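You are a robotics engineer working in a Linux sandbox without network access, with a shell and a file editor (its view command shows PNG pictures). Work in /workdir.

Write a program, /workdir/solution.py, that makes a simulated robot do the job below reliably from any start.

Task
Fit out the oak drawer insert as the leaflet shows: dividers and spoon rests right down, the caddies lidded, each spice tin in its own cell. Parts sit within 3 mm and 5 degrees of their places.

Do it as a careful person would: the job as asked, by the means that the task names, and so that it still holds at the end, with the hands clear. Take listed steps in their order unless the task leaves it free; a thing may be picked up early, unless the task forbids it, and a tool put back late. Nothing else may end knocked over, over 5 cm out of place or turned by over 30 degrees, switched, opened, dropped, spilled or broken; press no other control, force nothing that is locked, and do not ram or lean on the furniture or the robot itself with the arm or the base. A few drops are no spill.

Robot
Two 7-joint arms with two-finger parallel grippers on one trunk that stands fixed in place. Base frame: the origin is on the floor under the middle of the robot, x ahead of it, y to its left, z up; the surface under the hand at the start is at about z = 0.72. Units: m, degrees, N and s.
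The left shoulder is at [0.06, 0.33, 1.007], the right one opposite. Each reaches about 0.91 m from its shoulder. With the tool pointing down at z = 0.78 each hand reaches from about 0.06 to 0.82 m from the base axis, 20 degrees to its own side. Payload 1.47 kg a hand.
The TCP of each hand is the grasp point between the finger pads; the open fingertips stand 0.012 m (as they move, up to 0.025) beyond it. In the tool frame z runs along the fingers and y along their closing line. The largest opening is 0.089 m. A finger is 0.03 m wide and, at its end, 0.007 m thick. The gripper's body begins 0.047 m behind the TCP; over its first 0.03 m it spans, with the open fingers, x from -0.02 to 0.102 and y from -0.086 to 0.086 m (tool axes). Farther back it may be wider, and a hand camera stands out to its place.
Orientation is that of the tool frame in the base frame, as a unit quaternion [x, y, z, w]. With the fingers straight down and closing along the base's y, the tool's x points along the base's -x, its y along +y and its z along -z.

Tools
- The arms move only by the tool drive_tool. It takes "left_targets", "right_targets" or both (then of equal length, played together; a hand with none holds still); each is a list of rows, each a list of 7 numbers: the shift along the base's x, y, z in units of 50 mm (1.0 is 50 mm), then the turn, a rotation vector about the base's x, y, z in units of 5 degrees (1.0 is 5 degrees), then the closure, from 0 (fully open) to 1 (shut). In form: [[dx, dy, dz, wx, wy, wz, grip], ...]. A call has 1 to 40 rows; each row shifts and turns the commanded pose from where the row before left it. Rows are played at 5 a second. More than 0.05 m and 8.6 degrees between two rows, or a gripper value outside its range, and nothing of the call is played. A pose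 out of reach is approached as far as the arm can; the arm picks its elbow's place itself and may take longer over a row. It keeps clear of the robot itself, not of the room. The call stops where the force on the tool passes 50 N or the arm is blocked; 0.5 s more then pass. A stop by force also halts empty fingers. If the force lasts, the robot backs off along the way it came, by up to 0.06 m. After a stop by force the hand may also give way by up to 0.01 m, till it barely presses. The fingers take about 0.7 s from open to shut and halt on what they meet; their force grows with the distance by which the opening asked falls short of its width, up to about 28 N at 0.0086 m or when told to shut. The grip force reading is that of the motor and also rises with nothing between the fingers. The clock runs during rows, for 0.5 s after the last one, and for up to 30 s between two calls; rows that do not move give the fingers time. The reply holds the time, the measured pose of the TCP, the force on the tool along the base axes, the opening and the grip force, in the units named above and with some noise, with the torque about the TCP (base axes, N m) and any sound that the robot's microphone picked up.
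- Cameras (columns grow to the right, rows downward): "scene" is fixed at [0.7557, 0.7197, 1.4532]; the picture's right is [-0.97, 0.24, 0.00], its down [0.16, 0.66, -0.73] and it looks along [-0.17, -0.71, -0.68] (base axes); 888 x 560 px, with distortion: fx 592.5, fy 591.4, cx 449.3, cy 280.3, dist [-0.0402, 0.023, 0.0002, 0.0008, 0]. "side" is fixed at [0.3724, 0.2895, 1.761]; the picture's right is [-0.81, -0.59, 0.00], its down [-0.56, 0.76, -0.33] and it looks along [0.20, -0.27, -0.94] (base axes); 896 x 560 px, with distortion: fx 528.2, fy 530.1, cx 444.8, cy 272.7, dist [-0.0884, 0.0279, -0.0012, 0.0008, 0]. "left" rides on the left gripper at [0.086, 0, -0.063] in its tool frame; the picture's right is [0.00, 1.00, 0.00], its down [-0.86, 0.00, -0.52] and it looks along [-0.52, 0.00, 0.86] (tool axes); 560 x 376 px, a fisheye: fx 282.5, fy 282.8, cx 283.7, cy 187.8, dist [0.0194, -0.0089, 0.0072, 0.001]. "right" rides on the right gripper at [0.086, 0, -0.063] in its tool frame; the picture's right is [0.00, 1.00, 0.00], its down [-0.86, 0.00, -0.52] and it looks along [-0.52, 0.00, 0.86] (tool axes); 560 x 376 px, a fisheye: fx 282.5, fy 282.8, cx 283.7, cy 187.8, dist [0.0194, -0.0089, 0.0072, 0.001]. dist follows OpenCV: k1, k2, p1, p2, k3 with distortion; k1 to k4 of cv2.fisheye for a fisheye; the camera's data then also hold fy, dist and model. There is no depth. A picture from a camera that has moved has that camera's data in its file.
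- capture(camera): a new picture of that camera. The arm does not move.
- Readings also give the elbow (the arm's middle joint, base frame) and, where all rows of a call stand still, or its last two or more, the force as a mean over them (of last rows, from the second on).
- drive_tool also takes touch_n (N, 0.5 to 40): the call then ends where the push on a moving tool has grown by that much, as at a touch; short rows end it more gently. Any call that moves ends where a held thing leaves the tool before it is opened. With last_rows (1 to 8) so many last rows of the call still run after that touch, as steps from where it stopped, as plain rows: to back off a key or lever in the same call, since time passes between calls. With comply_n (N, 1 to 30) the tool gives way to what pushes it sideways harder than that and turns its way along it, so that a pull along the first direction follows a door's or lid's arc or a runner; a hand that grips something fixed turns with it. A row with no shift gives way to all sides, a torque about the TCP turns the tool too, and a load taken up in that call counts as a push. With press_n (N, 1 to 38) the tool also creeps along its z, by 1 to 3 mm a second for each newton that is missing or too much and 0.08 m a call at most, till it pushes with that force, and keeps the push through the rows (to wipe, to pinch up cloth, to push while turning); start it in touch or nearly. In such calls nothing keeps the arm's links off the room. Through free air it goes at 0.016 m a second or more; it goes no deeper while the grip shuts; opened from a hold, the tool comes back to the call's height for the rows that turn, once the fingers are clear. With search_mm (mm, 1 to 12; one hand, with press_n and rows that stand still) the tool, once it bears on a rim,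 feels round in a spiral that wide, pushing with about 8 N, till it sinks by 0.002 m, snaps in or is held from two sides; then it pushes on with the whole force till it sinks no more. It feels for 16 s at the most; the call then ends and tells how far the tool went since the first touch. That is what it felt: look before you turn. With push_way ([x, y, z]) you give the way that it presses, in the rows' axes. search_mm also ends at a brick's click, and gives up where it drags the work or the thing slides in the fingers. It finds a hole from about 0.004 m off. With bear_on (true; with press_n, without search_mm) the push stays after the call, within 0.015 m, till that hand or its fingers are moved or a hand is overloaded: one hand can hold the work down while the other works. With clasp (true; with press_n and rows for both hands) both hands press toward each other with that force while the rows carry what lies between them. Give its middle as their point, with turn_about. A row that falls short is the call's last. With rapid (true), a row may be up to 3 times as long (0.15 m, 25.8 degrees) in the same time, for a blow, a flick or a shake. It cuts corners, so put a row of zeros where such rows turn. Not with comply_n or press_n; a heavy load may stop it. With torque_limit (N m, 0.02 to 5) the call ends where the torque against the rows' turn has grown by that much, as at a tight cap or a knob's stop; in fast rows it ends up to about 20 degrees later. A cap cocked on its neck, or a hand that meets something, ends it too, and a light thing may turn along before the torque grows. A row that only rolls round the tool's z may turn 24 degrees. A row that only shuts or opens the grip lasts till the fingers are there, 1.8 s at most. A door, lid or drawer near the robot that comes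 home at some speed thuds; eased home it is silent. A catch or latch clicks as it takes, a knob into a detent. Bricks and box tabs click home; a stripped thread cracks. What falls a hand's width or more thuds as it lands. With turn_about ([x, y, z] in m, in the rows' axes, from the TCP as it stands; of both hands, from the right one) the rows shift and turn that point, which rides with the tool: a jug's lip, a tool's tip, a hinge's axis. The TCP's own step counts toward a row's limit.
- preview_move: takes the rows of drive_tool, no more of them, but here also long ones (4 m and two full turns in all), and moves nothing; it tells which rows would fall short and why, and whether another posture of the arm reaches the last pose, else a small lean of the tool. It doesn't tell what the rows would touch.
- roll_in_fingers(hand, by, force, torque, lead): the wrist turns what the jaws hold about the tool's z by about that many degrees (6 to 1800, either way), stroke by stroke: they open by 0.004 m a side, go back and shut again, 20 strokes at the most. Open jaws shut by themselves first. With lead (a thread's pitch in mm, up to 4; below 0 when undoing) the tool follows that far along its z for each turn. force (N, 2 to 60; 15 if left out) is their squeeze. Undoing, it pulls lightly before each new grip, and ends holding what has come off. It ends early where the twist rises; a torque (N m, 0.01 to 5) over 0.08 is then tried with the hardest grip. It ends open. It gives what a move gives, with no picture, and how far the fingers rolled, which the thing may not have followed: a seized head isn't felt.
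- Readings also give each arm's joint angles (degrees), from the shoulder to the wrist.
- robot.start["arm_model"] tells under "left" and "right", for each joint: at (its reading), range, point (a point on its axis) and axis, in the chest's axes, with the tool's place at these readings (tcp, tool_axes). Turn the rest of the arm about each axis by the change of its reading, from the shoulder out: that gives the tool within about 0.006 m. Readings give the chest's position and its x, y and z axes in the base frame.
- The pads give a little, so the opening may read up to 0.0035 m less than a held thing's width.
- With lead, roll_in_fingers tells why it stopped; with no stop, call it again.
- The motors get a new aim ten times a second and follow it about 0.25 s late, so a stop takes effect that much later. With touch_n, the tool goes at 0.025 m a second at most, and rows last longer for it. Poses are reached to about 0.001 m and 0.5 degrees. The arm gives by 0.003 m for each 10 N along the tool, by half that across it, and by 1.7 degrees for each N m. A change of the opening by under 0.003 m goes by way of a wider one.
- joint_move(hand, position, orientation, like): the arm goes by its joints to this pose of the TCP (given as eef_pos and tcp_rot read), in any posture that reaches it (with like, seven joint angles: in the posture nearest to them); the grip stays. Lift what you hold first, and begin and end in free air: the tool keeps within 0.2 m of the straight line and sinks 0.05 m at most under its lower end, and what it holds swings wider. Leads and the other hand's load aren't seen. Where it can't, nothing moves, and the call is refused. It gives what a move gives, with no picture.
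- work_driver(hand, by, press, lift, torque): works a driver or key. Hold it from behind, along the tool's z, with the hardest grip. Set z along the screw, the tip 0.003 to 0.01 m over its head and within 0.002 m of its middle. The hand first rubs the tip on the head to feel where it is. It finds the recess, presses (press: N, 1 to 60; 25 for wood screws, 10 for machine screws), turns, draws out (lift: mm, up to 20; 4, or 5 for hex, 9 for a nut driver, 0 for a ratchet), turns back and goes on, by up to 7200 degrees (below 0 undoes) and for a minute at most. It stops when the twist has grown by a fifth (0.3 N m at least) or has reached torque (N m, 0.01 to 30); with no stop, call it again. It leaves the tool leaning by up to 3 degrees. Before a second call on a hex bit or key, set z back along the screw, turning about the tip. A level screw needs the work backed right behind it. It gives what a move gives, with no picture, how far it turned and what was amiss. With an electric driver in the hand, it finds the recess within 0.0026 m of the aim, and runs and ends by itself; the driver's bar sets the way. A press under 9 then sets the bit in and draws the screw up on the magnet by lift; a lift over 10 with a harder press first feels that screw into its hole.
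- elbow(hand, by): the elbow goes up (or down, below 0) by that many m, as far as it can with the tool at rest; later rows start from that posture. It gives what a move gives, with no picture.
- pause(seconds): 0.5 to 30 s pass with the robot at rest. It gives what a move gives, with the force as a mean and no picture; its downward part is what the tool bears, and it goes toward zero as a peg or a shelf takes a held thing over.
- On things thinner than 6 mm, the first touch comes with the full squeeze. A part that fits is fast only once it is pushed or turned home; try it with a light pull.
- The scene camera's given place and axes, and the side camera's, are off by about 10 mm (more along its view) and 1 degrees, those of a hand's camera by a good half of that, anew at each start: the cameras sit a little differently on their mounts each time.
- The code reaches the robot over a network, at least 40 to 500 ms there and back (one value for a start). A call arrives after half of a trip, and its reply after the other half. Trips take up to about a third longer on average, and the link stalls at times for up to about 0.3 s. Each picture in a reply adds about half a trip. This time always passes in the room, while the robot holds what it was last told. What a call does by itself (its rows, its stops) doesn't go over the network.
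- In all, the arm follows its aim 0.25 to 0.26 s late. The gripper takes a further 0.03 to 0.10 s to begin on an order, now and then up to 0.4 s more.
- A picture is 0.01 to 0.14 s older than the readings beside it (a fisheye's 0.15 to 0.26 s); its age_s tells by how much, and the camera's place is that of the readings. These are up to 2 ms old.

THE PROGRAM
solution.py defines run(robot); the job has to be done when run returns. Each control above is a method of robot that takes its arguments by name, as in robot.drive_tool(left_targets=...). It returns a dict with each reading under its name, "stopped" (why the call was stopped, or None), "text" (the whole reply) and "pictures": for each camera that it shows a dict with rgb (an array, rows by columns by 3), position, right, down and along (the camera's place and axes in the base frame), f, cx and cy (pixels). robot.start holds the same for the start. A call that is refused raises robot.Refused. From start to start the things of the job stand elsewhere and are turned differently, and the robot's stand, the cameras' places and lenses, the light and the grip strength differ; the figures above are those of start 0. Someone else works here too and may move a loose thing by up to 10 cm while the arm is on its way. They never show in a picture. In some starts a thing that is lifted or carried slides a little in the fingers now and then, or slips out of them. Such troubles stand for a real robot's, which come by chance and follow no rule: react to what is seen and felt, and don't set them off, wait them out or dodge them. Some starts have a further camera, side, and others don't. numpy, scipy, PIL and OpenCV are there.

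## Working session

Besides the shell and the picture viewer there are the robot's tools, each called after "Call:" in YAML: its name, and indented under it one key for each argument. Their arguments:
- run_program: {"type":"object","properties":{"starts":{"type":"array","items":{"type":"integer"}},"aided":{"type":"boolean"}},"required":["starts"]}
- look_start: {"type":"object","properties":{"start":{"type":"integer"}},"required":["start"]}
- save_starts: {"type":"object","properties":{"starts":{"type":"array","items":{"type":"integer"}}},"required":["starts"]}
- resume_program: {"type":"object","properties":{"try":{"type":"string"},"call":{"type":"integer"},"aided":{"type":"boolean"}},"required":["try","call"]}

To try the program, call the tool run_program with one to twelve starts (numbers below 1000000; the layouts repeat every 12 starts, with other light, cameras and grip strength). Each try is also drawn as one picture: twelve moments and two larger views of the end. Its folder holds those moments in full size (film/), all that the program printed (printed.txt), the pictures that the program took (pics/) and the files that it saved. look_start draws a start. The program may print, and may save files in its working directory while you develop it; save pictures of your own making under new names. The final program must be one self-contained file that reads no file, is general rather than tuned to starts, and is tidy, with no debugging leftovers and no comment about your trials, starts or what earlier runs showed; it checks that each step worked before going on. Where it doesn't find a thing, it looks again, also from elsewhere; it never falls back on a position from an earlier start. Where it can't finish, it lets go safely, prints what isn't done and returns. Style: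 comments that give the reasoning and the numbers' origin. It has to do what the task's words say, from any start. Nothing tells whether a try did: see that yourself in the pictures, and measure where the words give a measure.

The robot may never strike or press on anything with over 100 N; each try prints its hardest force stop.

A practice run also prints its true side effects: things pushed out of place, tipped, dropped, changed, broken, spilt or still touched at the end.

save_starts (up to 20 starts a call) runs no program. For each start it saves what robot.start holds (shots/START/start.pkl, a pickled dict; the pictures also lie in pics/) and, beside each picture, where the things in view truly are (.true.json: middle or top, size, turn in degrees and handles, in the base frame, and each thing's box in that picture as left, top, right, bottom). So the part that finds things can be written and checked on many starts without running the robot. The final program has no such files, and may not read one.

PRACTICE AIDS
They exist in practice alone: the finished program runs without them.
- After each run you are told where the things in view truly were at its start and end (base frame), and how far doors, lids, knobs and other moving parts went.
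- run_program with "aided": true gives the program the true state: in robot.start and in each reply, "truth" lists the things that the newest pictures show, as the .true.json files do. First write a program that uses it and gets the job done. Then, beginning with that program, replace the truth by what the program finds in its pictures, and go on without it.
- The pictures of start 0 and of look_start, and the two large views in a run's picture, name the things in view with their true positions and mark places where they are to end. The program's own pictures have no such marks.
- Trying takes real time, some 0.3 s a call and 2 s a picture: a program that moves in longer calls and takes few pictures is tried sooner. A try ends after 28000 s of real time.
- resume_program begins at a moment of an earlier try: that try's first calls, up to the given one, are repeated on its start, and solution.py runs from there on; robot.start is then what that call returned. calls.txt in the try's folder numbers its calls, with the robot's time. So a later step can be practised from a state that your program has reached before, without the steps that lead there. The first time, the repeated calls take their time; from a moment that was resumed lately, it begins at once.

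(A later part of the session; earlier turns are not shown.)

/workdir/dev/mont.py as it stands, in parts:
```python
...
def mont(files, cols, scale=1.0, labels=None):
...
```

```bash
cd /workdir; ls runs; grep -h SERVO runs/006*/printed.txt | head -20; for d in runs/006*; do echo $d; grep -E -B1 "PICK|LOST" $d/printed.txt | grep -vE "^--|SERVO" | cut -c1-250; done
```

```text
002_start0
003_start0
005_start0
005_start12
006_start0
006_start11
006_start12
006_start3
006_start5
006_start7
006_start8
006_start9
SERVO 0 [[-0.5, -0.6, -0.3, 0.3], [0.5, -0.6, 0.1, -0.2], [-0.4, -1.2, -0.0, -0.2], [0.4, 0.6, -0.1, -0.2], [-0.1, 0.9, -0.2, 0.2]]
SERVO 1 [[0.6, 0.6, -1.0, 0.2], [-0.2, -1.7, 0.7, -0.0], [-0.4, -0.1, 0.2, 0.1], [0.8, -0.0, -0.3, -0.0], [-0.8, -0.6, 0.5, 0.1]]
SERVO 0 [[-0.0, -1.1, -1.7, 0.0], [0.2, -0.1, 0.9, 0.1], [0.1, 0.3, -0.2, 0.1], [0.3, 0.0, 1.0, 0.1], [0.2, -0.6, -0.1, 0.1]]
SERVO 1 [[-0.3, -1.1, 0.8, 0.3], [0.6, 0.2, -0.1, -0.1], [-0.3, 0.3, -0.4, 0.0], [-0.1, 0.2, 0.8, 0.0], [0.4, 0.2, -0.7, 0.0]]
SERVO 0 [[-0.0, 0.4, -1.7, -0.1], [-1.4, 0.9, -0.3, -0.1], [-0.2, -0.3, 0.1, -0.1], [1.4, 0.7, 0.1, -0.1], [0.8, -1.8, 0.1, 0.3]]
SERVO 1 [[-1.0, 0.3, -1.9, 0.0], [0.4, 0.9, 0.8, 0.0], [-0.6, 0.7, 0.4, -0.2], [-0.2, -0.3, 0.9, 0.2], [0.8, 0.3, -0.0, -0.3]]
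SERVO 0 [[-0.7, -0.1, -0.9, 0.0], [-0.5, 0.5, -1.4, 0.0], [-0.2, 0.7, 0.3, 0.0], [0.2, -0.1, 0.4, 0.0], [0.6, -0.3, 0.2, 0.0]]
SERVO 1 [[-2.1, 0.6, 1.1, -0.2], [1.8, 0.6, -0.8, -0.1], [0.5, -0.2, 0.1, 0.1], [-0.1, 1.2, -0.6, 0.0], [-0.1, -0.8, 0.2, 0.0]]
SERVO 0 [[-0.1, -2.0, 1.5, -0.3], [-0.0, -0.0, 0.4, 0.1], [0.1, -0.1, 0.4, 0.1], [-0.1, 0.6, -0.1, -0.2], [0.1, 0.4, -0.6, -0.1]]
SERVO 1 [[-0.6, -0.8, 2.1, -0.2], [-0.0, -0.4, 0.4, -0.1], [-0.1, -0.6, -0.6, -0.0], [0.6, 0.3, -0.4, 0.2], [-0.1, 0.3, -0.2, -0.0]]
SERVO 0 [[-0.3, -1.9, 1.2, 0.2], [0.4, -0.3, 0.2, -0.3], [0.1, 0.8, -0.1, -0.3], [-0.4, -0.4, 0.7, 0.2], [0.1, 0.2, 0.1, 0.2]]
SERVO 1 [[-0.8, -1.1, 1.4, -0.1], [-0.4, -0.4, 0.3, -0.1], [0.5, 0.5, -0.8, -0.2], [0.2, -0.3, 0.2, 0.3], [-0.1, -0.0, 0.4, 0.1]]
SERVO 0 [[-1.4, -2.2, -0.9, -0.0], [-0.1, -0.4, -0.4, -0.0], [-0.1, -0.4, -0.6, -0.0], [-0.2, 1.5, 0.8, -0.0], [-0.3, 0.2, -0.5, -0.0]]
SERVO 1 [[0.7, -0.7, -0.7, 0.2], [-1.3, -0.0, -0.3, -0.4], [-0.4, 0.1, -0.2, 0.2], [-0.1, -0.2, -0.1, -0.3], [0.6, 0.3, -0.1, 0.2]]
SERVO 0 [[-1.9, -1.7, -1.7, -0.0], [-0.2, 0.1, -0.4, 0.1], [-0.1, 0.1, -0.4, 0.1], [0.8, 0.5, 0.8, 0.1], [0.2, -0.4, 0.5, -0.3]]
SERVO 1 [[-1.7, -2.2, -1.3, -0.0], [0.9, 0.8, 0.1, -0.0], [0.3, 1.3, -0.4, -0.0], [-0.6, -0.5, -0.6, -0.2], [-0.3, 0.0, -0.3, -0.0]]
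SERVO 0 [[2.4, -0.2, -1.6, -0.1], [0.2, -1.2, -0.4, 0.0], [-0.6, 0.8, 0.9, -0.1], [-0.2, -0.4, 1.1, -0.1], [-0.5, -0.1, -0.2, 0.3]]
SERVO 1 [[-0.1, -1.7, -1.5, 0.0], [1.8, 0.9, 1.0, -0.1], [-0.1, 0.7, 0.8, 0.0], [0.3, 0.1, -0.2, 0.1], [-0.8, -0.2, -0.8, 0.1]]
SERVO 0 [[1.5, 0.7, 1.3, 0.0], [1.4, -1.1, 0.6, 0.0], [-0.3, 0.4, -0.3, 0.1], [-0.8, -0.9, -0.4, 0.1], [-0.1, 0.7, -0.3, 0.0]]
SERVO 1 [[-0.5, -1.2, 1.2, 0.3], [1.2, 0.9, -0.2, 0.0], [0.6, 0.1, -0.6, -0.2], [-0.1, -0.0, 0.3, 0.0], [0.3, 0.5, -0.6, -0.1]]
runs/006_start0
PICK caddy lid g 0.88 stopped in row 5 (right hand): the force on the tool changed by as much as was asked; the commanded pose now lies on the row's line, as far along as the tool got
right [0.7665, -0.291, 0.7681] err [-0.4, 0.6, -0.5] [0.11, 0.0, 0.02] F [-0.4, -0.8, -1.3] op 0.0159 12.1 j7 -12.0 t 72.4  []
PICK caddy lid g 1.0 None
right [0.7315, -0.397, 0.7681] err [-1.4, 2.7, -0.4] [0.1, -0.06, 0.13] F [0.4, 0.6, -0.1] op 0.0158 27.5 j7 -25.7 t 96.4  []
PICK pepper tin g 1 None
right [0.427, -0.318, 0.874] err [0.5, 0.7, -41.3] [-0.16, -0.16, -0.0] F [1.6, -0.9, -0.9] op 0.0 22.1 j7 -85.2 t 113.7 stopped in row 1 (right hand): the held thing left the tool; the commanded pose is now the measured one []
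LOST [('pepper tin', [0.356, -0.335, 0.748], 89)]
PICK walnut caddy g 1 None
right [0.633, -0.378, 0.797] err [-1.4, -4.5, 0.6] [0.09, -0.24, -0.05] F [0.4, -0.2, 0.0] op 0.0582 27.4 j7 -4.5 t 133.5  []
PICK thyme tin g 1 None
runs/006_start11
PICK caddy lid g 0.88 stopped in row 5 (right hand): the force on the tool changed by as much as was asked; the commanded pose now lies on the row's line, as far along as the tool got
right [0.7805, -0.28, 0.7681] err [-3.5, 3.2, -4.3] [0.0, 0.0, 0.0] F [-0.3, -0.7, -0.8] op 0.0161 13.8 j7 -14.6 t 60.7  []
PICK caddy lid g 1.0 None
right [0.7435, -0.399, 0.7681] err [1.0, -0.6, 4.1] [0.11, -0.06, 0.01] F [-0.3, 0.2, -0.6] op 0.0161 27.9 j7 -29.9 t 80.1  []
PICK pepper tin g 1 None
right [0.402, -0.307, 0.799] err [-0.1, -0.2, -0.9] [0.0, 0.0, -0.16] F [-0.6, -0.4, 0.2] op 0.0561 28.3 j7 -80.7 t 99.9  []
PICK walnut caddy g 1 None
right [0.635, -0.401, 0.827] err [1.8, -0.3, -0.0] [0.0, 0.0, 0.29] F [-0.9, 0.4, 0.2] op 0.0473 0.1 j7 -26.6 t 114.5  []
LOST [('walnut caddy', [0.696, -0.294, 0.749], 0), ('walnut caddy', [0.64, -0.41, 0.749], 0)]
PICK thyme tin g 1 None
runs/006_start12
PICK caddy lid g 0.88 None
right [0.7665, -0.291, 0.7681] err [0.8, 0.6, 2.8] [0.14, -0.17, -0.21] F [-0.1, -0.3, 0.6] op 0.016 10.5 j7 -17.1 t 70.5  []
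PICK caddy lid g 1.0 stopped in row 5 (right hand): the force on the tool changed by as much as was asked; the commanded pose now lies on the row's line, as far along as the tool got
right [0.7315, -0.397, 0.7681] err [-1.0, 1.1, -0.1] [0.0, 0.0, 0.0] F [-0.7, 0.1, 0.6] op 0.0156 25.3 j7 -30.2 t 95.2  []
PICK pepper tin g 1 None
right [0.427, -0.318, 0.799] err [-1.8, 2.0, -0.7] [0.08, -0.08, -0.0] F [0.5, -0.5, -0.5] op 0.0553 24.4 j7 -87.2 t 119.8  []
PICK walnut caddy g 1 None
right [0.633, -0.378, 0.797] err [-0.2, 0.2, 0.6] [0.14, 0.22, -0.17] F [1.1, 0.2, -0.4] op 0.0578 25.1 j7 -10.6 t 144.7  []
PICK thyme tin g 1 None
runs/006_start3
PICK caddy lid g 0.88 None
right [0.7695, -0.257, 0.7681] err [0.1, -0.2, 0.5] [0.11, -0.06, 0.01] F [0.1, -0.5, 0.3] op 0.0157 13.4 j7 -15.5 t 63.6  []
PICK caddy lid g 1.0 None
right [0.7365, -0.401, 0.7681] err [0.8, 0.0, 0.8] [0.0, 0.05, -0.0] F [0.7, 0.5, -0.9] op 0.0156 27.7 j7 -33.9 t 85.4  []
PICK pepper tin g 1 None
right [0.429, -0.313, 0.799] err [0.0, -1.1, 0.1] [0.08, -0.08, -0.16] F [0.8, 0.0, -0.5] op 0.0557 28.0 j7 -87.1 t 105.1  []
PICK walnut caddy g 1 None
right [0.648, -0.377, 0.797] err [-1.6, -1.9, 0.1] [0.13, -0.1, -0.13] F [0.3, 0.8, -0.8] op 0.058 27.6 j7 -43.8 t 128.0  []
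PICK thyme tin g 1 None
runs/006_start5
PICK caddy lid g 1.0 stopped in row 5 (right hand): the force on the tool changed by as much as was asked; the commanded pose now lies on the row's line, as far along as the tool got
right [0.7695, -0.269, 0.7681] err [-1.4, 5.1, 4.0] [0.0, -0.23, 0.0] F [0.2, 0.4, 0.9] op 0.0157 28.0 j7 32.2 t 59.7  []
PICK caddy lid g 0.88 stopped in row 5 (right hand): the force on the tool changed by as much as was asked; the commanded pose now lies on the row's line, as far along as the tool got
right [0.7545, -0.393, 0.7681] err [1.8, 1.8, -1.0] [0.0, 0.0, 0.0] F [0.5, 0.1, 0.3] op 0.0158 13.6 j7 21.3 t 78.9  []
PICK pepper tin g 1 None
right [0.387, -0.356, 0.799] err [-1.4, -1.5, -1.9] [-0.08, -0.24, -0.16] F [0.5, 0.8, -1.3] op 0.0558 27.8 j7 -53.9 t 100.2  []
PICK walnut caddy g 1 stopped in row 3 (right hand): the arm was blocked (forearm on something outside); the commanded pose is now the measured one
right [0.668, -0.412, 0.827] err [-0.5, 0.4, -0.6] [0.0, 0.0, 0.0] F [0.6, 0.2, -0.1] op 0.0 22.0 j7 -14.0 t 113.2  []
LOST [('walnut caddy', [0.692, -0.283, 0.749], 0), ('walnut caddy', [0.668, -0.412, 0.749], 0)]
PICK thyme tin g 1 None
runs/006_start7
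PICK caddy lid g 0.88 None
right [0.7705, -0.256, 0.7681] err [0.5, -1.5, -0.0] [-0.01, -0.06, 0.11] F [-0.3, -0.2, -0.4] op 0.016 16.5 j7 -10.9 t 71.8  []
PICK caddy lid g 1.0 stopped in row 5 (right hand): the force on the tool changed by as much as was asked; the commanded pose now lies on the row's line, as far along as the tool got
right [0.7515, -0.412, 0.7681] err [-2.0, 1.3, -2.3] [0.0, 0.0, 0.0] F [0.2, 0.1, -0.1] op 0.0157 28.1 j7 -28.7 t 96.1  []
PICK pepper tin g 1 None
right [0.426, -0.352, 0.799] err [-2.9, -1.0, 0.5] [-0.16, -0.0, -0.0] F [-0.7, -0.2, -0.7] op 0.0561 27.8 j7 -92.2 t 118.0  []
PICK walnut caddy g 1 None
right [0.674, -0.416, 0.797] err [1.4, -1.9, -2.2] [0.0, 0.0, 0.05] F [-0.7, -1.0, -0.8] op 0.0581 27.7 j7 -22.7 t 143.0  []
PICK thyme tin g 1 None
runs/006_start8
PICK caddy lid g 0.88 None
right [0.7765, -0.275, 0.7681] err [0.2, 1.5, -0.2] [0.13, -0.06, -0.1] F [0.6, -0.2, 1.0] op 0.0108 0.1 j7 -14.3 t 65.3  []
PICK caddy lid g 1.0 stopped in row 5 (right hand): the force on the tool changed by as much as was asked; the commanded pose now lies on the row's line, as far along as the tool got
right [0.7555, -0.414, 0.7681] err [2.0, -1.4, -1.6] [0.02, 0.0, -0.11] F [0.3, 0.2, 0.3] op 0.016 20.4 j7 -29.8 t 88.3  []
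PICK pepper tin g 1 None
right [0.424, -0.337, 0.799] err [-1.2, 0.6, -0.3] [-0.08, -0.24, 0.16] F [-0.1, -0.1, -0.4] op 0.0559 20.0 j7 -89.5 t 109.0  []
PICK walnut caddy g 1 None
right [0.61, -0.405, 0.797] err [-1.5, -2.2, 1.7] [-0.11, -0.03, -0.23] F [-0.1, -0.1, -0.5] op 0.0578 20.0 j7 -52.7 t 131.6  []
PICK thyme tin g 1 None
runs/006_start9
PICK caddy lid g 1.0 stopped in row 5 (right hand): the force on the tool changed by as much as was asked; the commanded pose now lies on the row's line, as far along as the tool got
right [0.7845, -0.286, 0.7681] err [0.5, 0.2, -0.3] [-0.01, 0.0, 0.11] F [-0.3, -0.2, 0.4] op 0.0161 28.2 j7 -14.1 t 58.0  []
PICK caddy lid g 0.88 stopped in row 5 (right hand): the force on the tool changed by as much as was asked; the commanded pose now lies on the row's line, as far along as the tool got
right [0.7745, -0.37, 0.7681] err [0.6, 0.0, 0.1] [0.0, 0.0, 0.0] F [0.5, -0.4, -0.7] op 0.0162 12.7 j7 -23.3 t 76.7  []
PICK pepper tin g 1 None
right [0.508, -0.41, 0.799] err [0.8, 1.1, -0.2] [-0.16, -0.0, 0.16] F [0.6, 0.3, -0.7] op 0.0548 27.5 j7 -109.0 t 94.8  []
PICK walnut caddy g 1 None
right [0.687, -0.397, 0.797] err [0.3, 0.7, -0.8] [0.13, -0.1, 0.02] F [0.6, 0.5, -0.5] op 0.058 27.9 j7 -33.4 t 115.6  []
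PICK thyme tin g 1 None
```

```bash
cd /workdir; ls; ls dev runs view | head -120; cat dev/base.py; cat dev/cam.py
```

```text
dev
pics
runs
shots
solution.py
start0
view
dev:
base.py
cam.py
ex1.py
ex2.py
ex3.py
ex4.py
fit0.py
mont.py
rect.py
x0.pkl

runs:
002_start0
003_start0
005_start0
005_start12
006_start0
006_start11
006_start12
006_start3
006_start5
006_start7
006_start8
006_start9

view:
a.png
b.png
leaf_005_right.png
leaf_009_right.png
leaf_016_left.png
import numpy as np, cv2, time, pickle
from scipy.spatial.transform import Rotation as Rot
DOWN=Rot.from_quat([0,1,0,0])
def ori(yaw=0,tilt=(0,0)):
    return Rot.from_rotvec([*tilt,0],degrees=True)*Rot.from_euler('z',yaw,degrees=True)*DOWN
def split(R):
    z=R.apply([0,0,1]); a=np.cross([0,0,-1],z); s=np.linalg.norm(a)
    t=a/max(s,1e-12)*np.degrees(np.arctan2(s,-z[2]))
    x=(Rot.from_rotvec(t,degrees=True).inv()*R).apply([-1,0,0])
    return np.degrees(np.arctan2(x[1],x[0])),t[:2]
class Arm:
    def __init__(s,robot,name):
        s.r=robot; s.n=name; s.read(robot.start); s.p=s.mp.copy(); s.R=s.mR; s.g=0.0
        s.sh=np.array([0.06,0.33 if name=='left' else -0.33]); s.sg=1 if name=='left' else -1
    def read(s,r):
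        s.last=r; s.mp=np.array(r[s.n+'_eef_pos']); s.mR=Rot.from_quat(r[s.n+'_tcp_rot']); s.j7=r[s.n+'_joint angles'][6]; s.op=r[s.n+'_opening']
    def az(s,p,R):
        w=(p-0.247*R.apply([0,0,1]))[:2]-s.sh; return np.degrees(np.arctan2(w[1],w[0]))
    def rows(s,p,R,g,step=0.045,rot=8):
        y0,t0=split(s.R); y1,t1=split(R)
        dy=(y1-y0+180)%360-180
        j=s.j7+s.sg*(dy-s.az(p,R)+s.az(s.p,s.R))
        if abs(j)>185: dy-=s.sg*360*np.sign(j)
        n=int(max(1,np.ceil(np.linalg.norm(p-s.p)/step),np.ceil(np.hypot(dy,np.linalg.norm(t1-t0))/rot)))
        Rs=[ori(y0+dy*i/n,t0+(t1-t0)*i/n) for i in range(n+1)]
        return [[*((p-s.p)/n/0.05),*((Rs[i+1]*Rs[i].inv()).as_rotvec(degrees=True)/5),g] for i in range(n)]
    def go(s,p=None,R=None,g=None,step=0.045,hold=0,show=True,extra=[],**kw):
        p=s.p if p is None else np.array(p,float); R=s.R if R is None else R; g=s.g if g is None else g
        rows=s.rows(p,R,g,step)+[list(e)+[g] for e in extra]+[[0]*6+[g]]*hold
        rows=[[float(x) for x in r] for r in rows]
        while rows:
            r=s.r.drive_tool(**{s.n+'_targets':rows[:40]},**kw); rows=rows[40:]
            if r['stopped']: break
        s.read(r); s.g=g
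        if show: print(s.n,np.round(p,4).tolist(),'err',np.round((s.mp-p)*1e3,1).tolist(),np.round((s.mR*R.inv()).as_rotvec(degrees=True),2).tolist(),'F',r[s.n+'_wrist_force'],'op',s.op,r[s.n+'_finger_force'],'j7',s.j7,'t',r['t'],r['stopped'] or '',[l for l in r['text'].split('\n') if 'sound' in l or 'hear' in l or 'thud' in l])
        s.p=p.copy(); s.R=R
        if r['stopped'] or np.linalg.norm(s.mp-p)>0.007: s.p=s.mp.copy(); s.R=s.mR
        return r
    def pic(s):
        return s.r.capture(camera=s.n)
import numpy as np, cv2, json
class Cam:
    def __init__(s,p):
        s.pos=np.array(p['position'],float)
        R=np.array([p['right'],p['down'],p['along']],float)
        u,_,v=np.linalg.svd(R); s.R=u@v
        s.K=np.array([[p['f'],0,p['cx']],[0,p.get('fy',p['f']),p['cy']],[0,0,1.]])
        s.d=np.array(p.get('dist',[0]*5),float); s.fish=p.get('model')=='fisheye'
        s.rgb=p.get('rgb')
    def proj(s,P):
        P=np.asarray(P,float); sh=P.shape[:-1]
        q=(P.reshape(-1,3)-s.pos)@s.R.T
        if s.fish:
            r=np.hypot(q[:,0],q[:,1])+1e-12; t=np.arctan2(r,q[:,2]); t2=t*t
            td=t*(1+t2*(s.d[0]+t2*(s.d[1]+t2*(s.d[2]+t2*s.d[3]))))
            x=q[:,0]/r*td; y=q[:,1]/r*td
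        else:
            a=q[:,0]/q[:,2]; b=q[:,1]/q[:,2]; r2=a*a+b*b
            k=1+r2*(s.d[0]+r2*(s.d[1]+r2*s.d[4]))
            x=a*k+2*s.d[2]*a*b+s.d[3]*(r2+2*a*a); y=b*k+s.d[2]*(r2+2*b*b)+2*s.d[3]*a*b
        return np.stack([s.K[0,0]*x+s.K[0,2],s.K[1,1]*y+s.K[1,2]],-1).reshape(sh+(2,))
    def ray(s,uv):
        uv=np.asarray(uv,float).reshape(-1,1,2)
        if s.fish:
            x=(uv[:,0,0]-s.K[0,2])/s.K[0,0]; y=(uv[:,0,1]-s.K[1,2])/s.K[1,1]
            td=np.hypot(x,y)+1e-12; t=td.copy()
            for _ in range(10):
                t2=t*t; t=td/(1+t2*(s.d[0]+t2*(s.d[1]+t2*(s.d[2]+t2*s.d[3]))))
            v=np.stack([x/td*np.sin(t),y/td*np.sin(t),np.cos(t)],-1)
        else:
            n=cv2.undistortPoints(uv,s.K,s.d)[:,0]; v=np.c_[n,np.ones(len(n))]; v/=np.linalg.norm(v,axis=1)[:,None]
        return v@s.R
    def onz(s,uv,z):
        v=s.ray(uv); return s.pos+v*((z-s.pos[2])/v[:,2])[:,None]
def load(path):
    p=json.load(open(path[:-4]+'.json')); p['rgb']=cv2.imread(path)[:,:,::-1].copy(); return Cam(p)
def tri(cs,uvs):
    A=np.zeros((3,3)); b=np.zeros(3)
    for c,uv in zip(cs,uvs):
        v=c.ray(uv)[0]; M=np.eye(3)-np.outer(v,v); A+=M; b+=M@c.pos
    return np.linalg.solve(A,b)
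```

```bash
cd /workdir; cat dev/fit0.py; cat dev/mont.py; cat dev/ex4.py
```

```text
import sys,glob,pickle; sys.path.insert(0,'dev')
from cam import *; from mont import *
from scipy.spatial.transform import Rotation as Rot
from scipy.optimize import least_squares
import copy
run=sys.argv[1]
files=sorted(glob.glob(f'{run}/pics/*_right.png'))[:13]+sorted(glob.glob(f'{run}/pics/*_left.png'))[:9]
cams=[load(f) for f in files]
side=[0 if 'right' in f else 1 for f in files]
def corr(c,h):
    d=copy.copy(c); d.pos=c.pos+h[:3]@c.R; d.R=Rot.from_rotvec(h[3:6]).as_matrix().T@c.R
    d.K=c.K.copy(); d.K[0,0]*=1+h[6]; d.K[1,1]*=1+h[6]
    return d
def place(P,x):
    return P@Rot.from_euler('z',x[3]).as_matrix().T+x[:3]
# x: pose4, dL,dW, hand 2x7
x=np.r_[0.571,-0.001,0.72,np.radians(-104),0,0,np.zeros(14)]
E=[]
for sx,sy in ((1,0),(-1,0),(0,1),(0,-1)):
    n=np.array([sx,sy,0.]); t=np.array([-sy,sx,0.]); half=0.1095 if sx else 0.199; off=0.199 if sx else 0.1095
    for s in np.arange(-half+0.005,half-0.004,0.004):
        E.append((n*off+t*s+[0,0,0.056],t,n))
P0=np.array([e[0] for e in E]); T=np.array([e[1] for e in E]); N=np.array([e[2] for e in E])
def pts(x): return place(P0+N*np.array([x[4],x[5],0])/2,x)
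def warm(c):
    f=cv2.GaussianBlur(c.rgb.astype(np.float32),(0,0),0.7); return f
F=[warm(c) for c in cams]
for it,rng in enumerate((22,14,8,4,3,3)):
    obs=[]
    for k,c0 in enumerate(cams):
        c=corr(c0,x[6+7*side[k]:13+7*side[k]]); P=pts(x); R=Rot.from_euler('z',x[3]).as_matrix()
        uv=c.proj(P); n=c.proj(P+T@R.T*1e-4)-uv; n=np.c_[-n[:,1],n[:,0]]; n/=np.linalg.norm(n,axis=1)[:,None]
        o=c.proj(P+N@R.T*1e-4)-uv; n*=np.sign((o*n).sum(1))[:,None]
        ok=(((c.pos-P)*(N@R.T)).sum(1)<-0.003)&(uv[:,0]>15)&(uv[:,0]<545)&(uv[:,1]>5)&(uv[:,1]<370)
        s=np.arange(-rng-2,rng+2.01,0.25); g=(uv[:,None]+s[None,:,None]*n[:,None]).astype(np.float32)
        pr=cv2.remap(F[k],g[...,0],g[...,1],cv2.INTER_LINEAR)
        w=pr[...,0]-pr[...,2]; d=(w[:,:-4]-w[:,4:]); 
        ch=w/(pr.sum(-1)+10)
        good=np.zeros_like(d); good[:,6:-6]=(ch[:,:-16]>0.15)&(np.abs(ch[:,16:])<0.09)
        j=np.argmax(d*good,1); i=np.arange(len(j)); ok&=(d*good)[i,j]>10
        jj=np.clip(j[:,None]+np.arange(-6,7),0,d.shape[1]-1); ww=np.maximum(d[i[:,None],jj]-0.3*d[i,j][:,None],0)
        pos=(ww*s[jj+2]).sum(1)/(ww.sum(1)+1e-9)
        obs.append((np.nonzero(ok)[0],(uv+pos[:,None]*n)[ok],n[ok]))
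    def res(y,split=False):
        out=[]; P=pts(y)
        for k,(i,uv,n) in enumerate(obs):
            out.append(((corr(cams[k],y[6+7*side[k]:13+7*side[k]]).proj(P[i])-uv)*n).sum(1))
        if split: return out
        return np.concatenate(out+[y[[12,19]]*1e6,y[4:6]*1e6,[(y[2]-0.72)*1e6]])
    r=least_squares(res,x,loss="soft_l1",f_scale=max(rng/6,0.4),x_scale=0.001); x=r.x
    print(it,len(r.fun),np.median(np.abs(r.fun)).round(3),np.round(x[:3],5),np.degrees(x[3]).round(3),(x[4:6]*1e3).round(2))
    print('   ',(x[6:9]*1e3).round(2),np.degrees(x[9:12]).round(2),x[12].round(4),(x[13:16]*1e3).round(2),np.degrees(x[16:19]).round(2),x[19].round(4))
for f,r,o in zip(files,res(x,True),obs):
    print(f[-13:],len(r),[ (round(float(np.median(r[m])),2) if m.sum()>3 else None) for m in [(N[o[0]]==n).all(1) for n in ([1,0,0],[-1,0,0],[0,1,0],[0,-1,0])]])
pickle.dump(x,open('dev/x0.pkl','wb'))
import cv2, numpy as np, sys
def mont(files, cols, scale=1.0, labels=None):
    ims=[]
    for i,f in enumerate(files):
        im=cv2.imread(f) if isinstance(f,str) else f
        if im is None: im=np.zeros((100,100,3),np.uint8)
        im=cv2.resize(im,None,fx=scale,fy=scale,interpolation=cv2.INTER_AREA if scale<1 else cv2.INTER_CUBIC)
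        if labels: cv2.putText(im,str(labels[i]),(5,22),0,0.7,(0,255,255),2)
        ims.append(im)
    h=max(i.shape[0] for i in ims); w=max(i.shape[1] for i in ims)
    rows=(len(ims)+cols-1)//cols
    out=np.zeros((rows*h,cols*w,3),np.uint8)
    for k,im in enumerate(ims):
        out[k//cols*h:k//cols*h+im.shape[0],k%cols*w:k%cols*w+im.shape[1]]=im
    return out
def run(robot):
    L=Arm(robot,'left'); R=Arm(robot,'right')
    T={}
    for t in robot.start['truth']['things'] if isinstance(robot.start['truth'],dict) else robot.start['truth']:
        T.setdefault(t['name'],[]).append(t)
    rng=np.random.default_rng(int(R.mp[0]*1e4))
    L.go([0.35,0.3,1.0],ori(60))
    for mode in (0,1,0,1):
        tgt=np.array([0.55,-0.15,0.85])+rng.uniform(-1,1,3)*[0.08,0.06,0.02]; Rt=ori(-180+rng.uniform(-20,20))
        R.go(tgt+[0,0,0.03],Rt,show=False); R.go(tgt,show=False)
        out=[]
        for k in range(5):
            out.append(np.round(np.r_[(R.mp-tgt)*1e3,(R.mR*Rt.inv()).as_rotvec(degrees=True)[2]],1).tolist())
            ex=[]
            if mode:
                a=np.array([1,1,1,0,0,0])*0.02+np.array([0,0,0,0,0,0.08]); A=[0,2,-1.6,1.2,-0.8,0.4,0]
                ex=[a*(A[i+1]-A[i]) for i in range(6)]
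            R.go(R.p+(tgt-R.mp)*(0.7),Rot.from_rotvec((Rt*R.mR.inv()).as_rotvec()*0.7)*R.R,show=False,extra=ex)
        print('SERVO',mode,out)
    def cycle(t,z,w,g,yaw,tilt=(0,0)):
        c=np.array(t['centre'][:2]); O=ori(yaw,tilt); off=-O.apply([0,0,0.025 if w<0.03 else 0.021])
        P=lambda z,d=0: np.r_[c+[-d*0.3,d],z]+off
        R.go(P(0.83),O,g=1-(w+0.012)/0.0889,show=False); R.go(P(z+0.02),show=False); R.go(R.p+P(z+0.02)-R.mp,show=False)
        r=R.go(R.p-[0,0,0.02],touch_n=4,step=0.005,show=False)
        print('PICK',t['name'],'g',round(g,2),r['stopped']); q=R.p.copy()
        R.go(g=g,hold=4)
        for p in (P(z+0.04),P(z+0.085),P(z+0.085,0.12),P(z+0.085),P(z+0.01)):
            R.go(p)
            if R.op<w-0.006 or R.last['stopped']:
                r=R.pic(); print('LOST',[(x['name'],x['centre'],x['tilt']) for x in (r['truth']['things'] if isinstance(r['truth'],dict) else r['truth']) if x['name']==t['name']]); R.go(np.r_[R.p[:2],0.88],g=0.2,show=False); R.go(np.r_[R.p[:2],0.88],g=0.2,show=False); return False
        R.go(q,touch_n=4,step=0.005,show=False); R.go(g=1-(w+0.012)/0.0889,hold=3,show=False); R.go(P(0.83),show=False); return True
    for t,g in zip(T['caddy lid'],(1-0.011/0.0889,1.0)[::1 if rng.random()<0.5 else -1]):
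        cycle(t,0.734,0.014,g,-180,(0,-15))
    cycle(T['pepper tin'][0],0.768,0.056,1,-90)
    cycle(T['walnut caddy'][1],0.766,0.058,1,T['walnut caddy'][1]['yaw']-90)
    cycle(T['thyme tin'][0],0.768,0.056,1,-135)
```

View /workdir/start0/pics/000_scene.png

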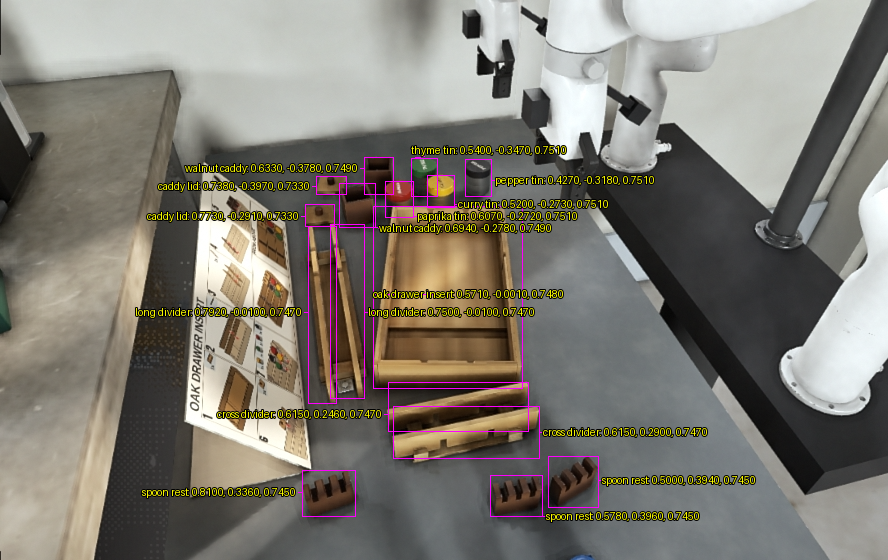

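```bash
cd /workdir; ls runs/003_start0/pics/*.png | wc -l; python3 -c "
import sys,glob; sys.path.insert(0,'dev')
from mont import *
f=sorted(glob.glob('runs/003_start0/pics/*.png'))
print([x[-13:] for x in f])
f=[x for x in f if 'right' in x]
cv2.imwrite('view/a.png',mont(f[:12],3,1.0,[x[-13:] for x in f[:12]]))
f=[x for x in sorted(glob.glob('runs/003_start0/pics/*.png')) if 'left' in x]
cv2.imwrite('view/b.png',mont(f[:12],3,1.0,[x[-13:] for x in f[:12]]))
"; cat dev/ex2.py
```

```text
42
['/000_left.png', '000_right.png', '000_scene.png', '/000_side.png', '003_right.png', '006_right.png', '008_right.png', '011_right.png', '013_right.png', '016_right.png', '018_right.png', '021_right.png', '023_right.png', '026_right.png', '028_right.png', '031_right.png', '033_right.png', '036_right.png', '038_right.png', '041_right.png', '043_right.png', '046_right.png', '048_right.png', '050_right.png', '052_right.png', '055_right.png', '057_right.png', '059_right.png', '061_right.png', '064_right.png', '/068_left.png', '/070_left.png', '/073_left.png', '/075_left.png', '/078_left.png', '/080_left.png', '/083_left.png', '/085_left.png', '/087_left.png', '/090_left.png', '/093_left.png', '094_scene.png']
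def run(robot):
    L=Arm(robot,'left'); R=Arm(robot,'right')
    L.go([0.40,0.36,1.0,40])
    for q in [[0.55,-0.1,0.95,0],[0.55,-0.15,0.85,0],[0.66,-0.17,0.82,0,0],[0.55,-0.2,0.83,-45],[0.55,-0.15,0.82,-90],[0.57,-0.1,0.95,-90],[0.5,-0.05,0.95,-180],[0.48,-0.12,0.83,-180],[0.57,-0.08,0.93,-270],[0.56,-0.07,0.82,-270],[0.56,0.05,0.9,-270,20],
              [0.62,-0.3,0.84,-270],[0.62,-0.36,0.84,-180],[0.70,-0.36,0.82,-180],[0.70,-0.36,0.82,-90],[0.76,-0.36,0.82,-30,15],[0.78,-0.15,0.82,0,20],[0.52,-0.3,0.84,-30,0]]:
        R.go(q,hold=2); R.pic()
    # small corrections
    q=R.q.copy()
    for k in range(8):
        q[0]+=0.0002; q[3]+=0.05
        r=R.go(q); p=R.pic()['pictures']['right']; print('   cam',p['position'],p['right'], np.degrees(np.arctan2(-p['right'][0],p['right'][1])))
    R.go([0.40,-0.33,1.0,-40])
    for q in [[0.55,0.1,0.95,0],[0.6,0.15,0.84,0],[0.6,0.14,0.82,90],[0.57,0.1,0.95,90],[0.5,0.05,0.95,180],[0.52,0.12,0.83,180],[0.57,0.05,0.93,270],[0.6,0.18,0.82,270,25],[0.56,0.33,0.83,270,0],[0.52,0.36,0.82,180,0],[0.6,0.36,0.83,90,25]]:
        L.go(q,hold=2); L.pic()
    robot.capture(camera='scene')
    print(robot.preview_move(left_targets=[[(0.792-0.6)/0.05,(0.16-0.36)/0.05,(0.77-0.83)/0.05,0,0,0,0]])['text'])
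```

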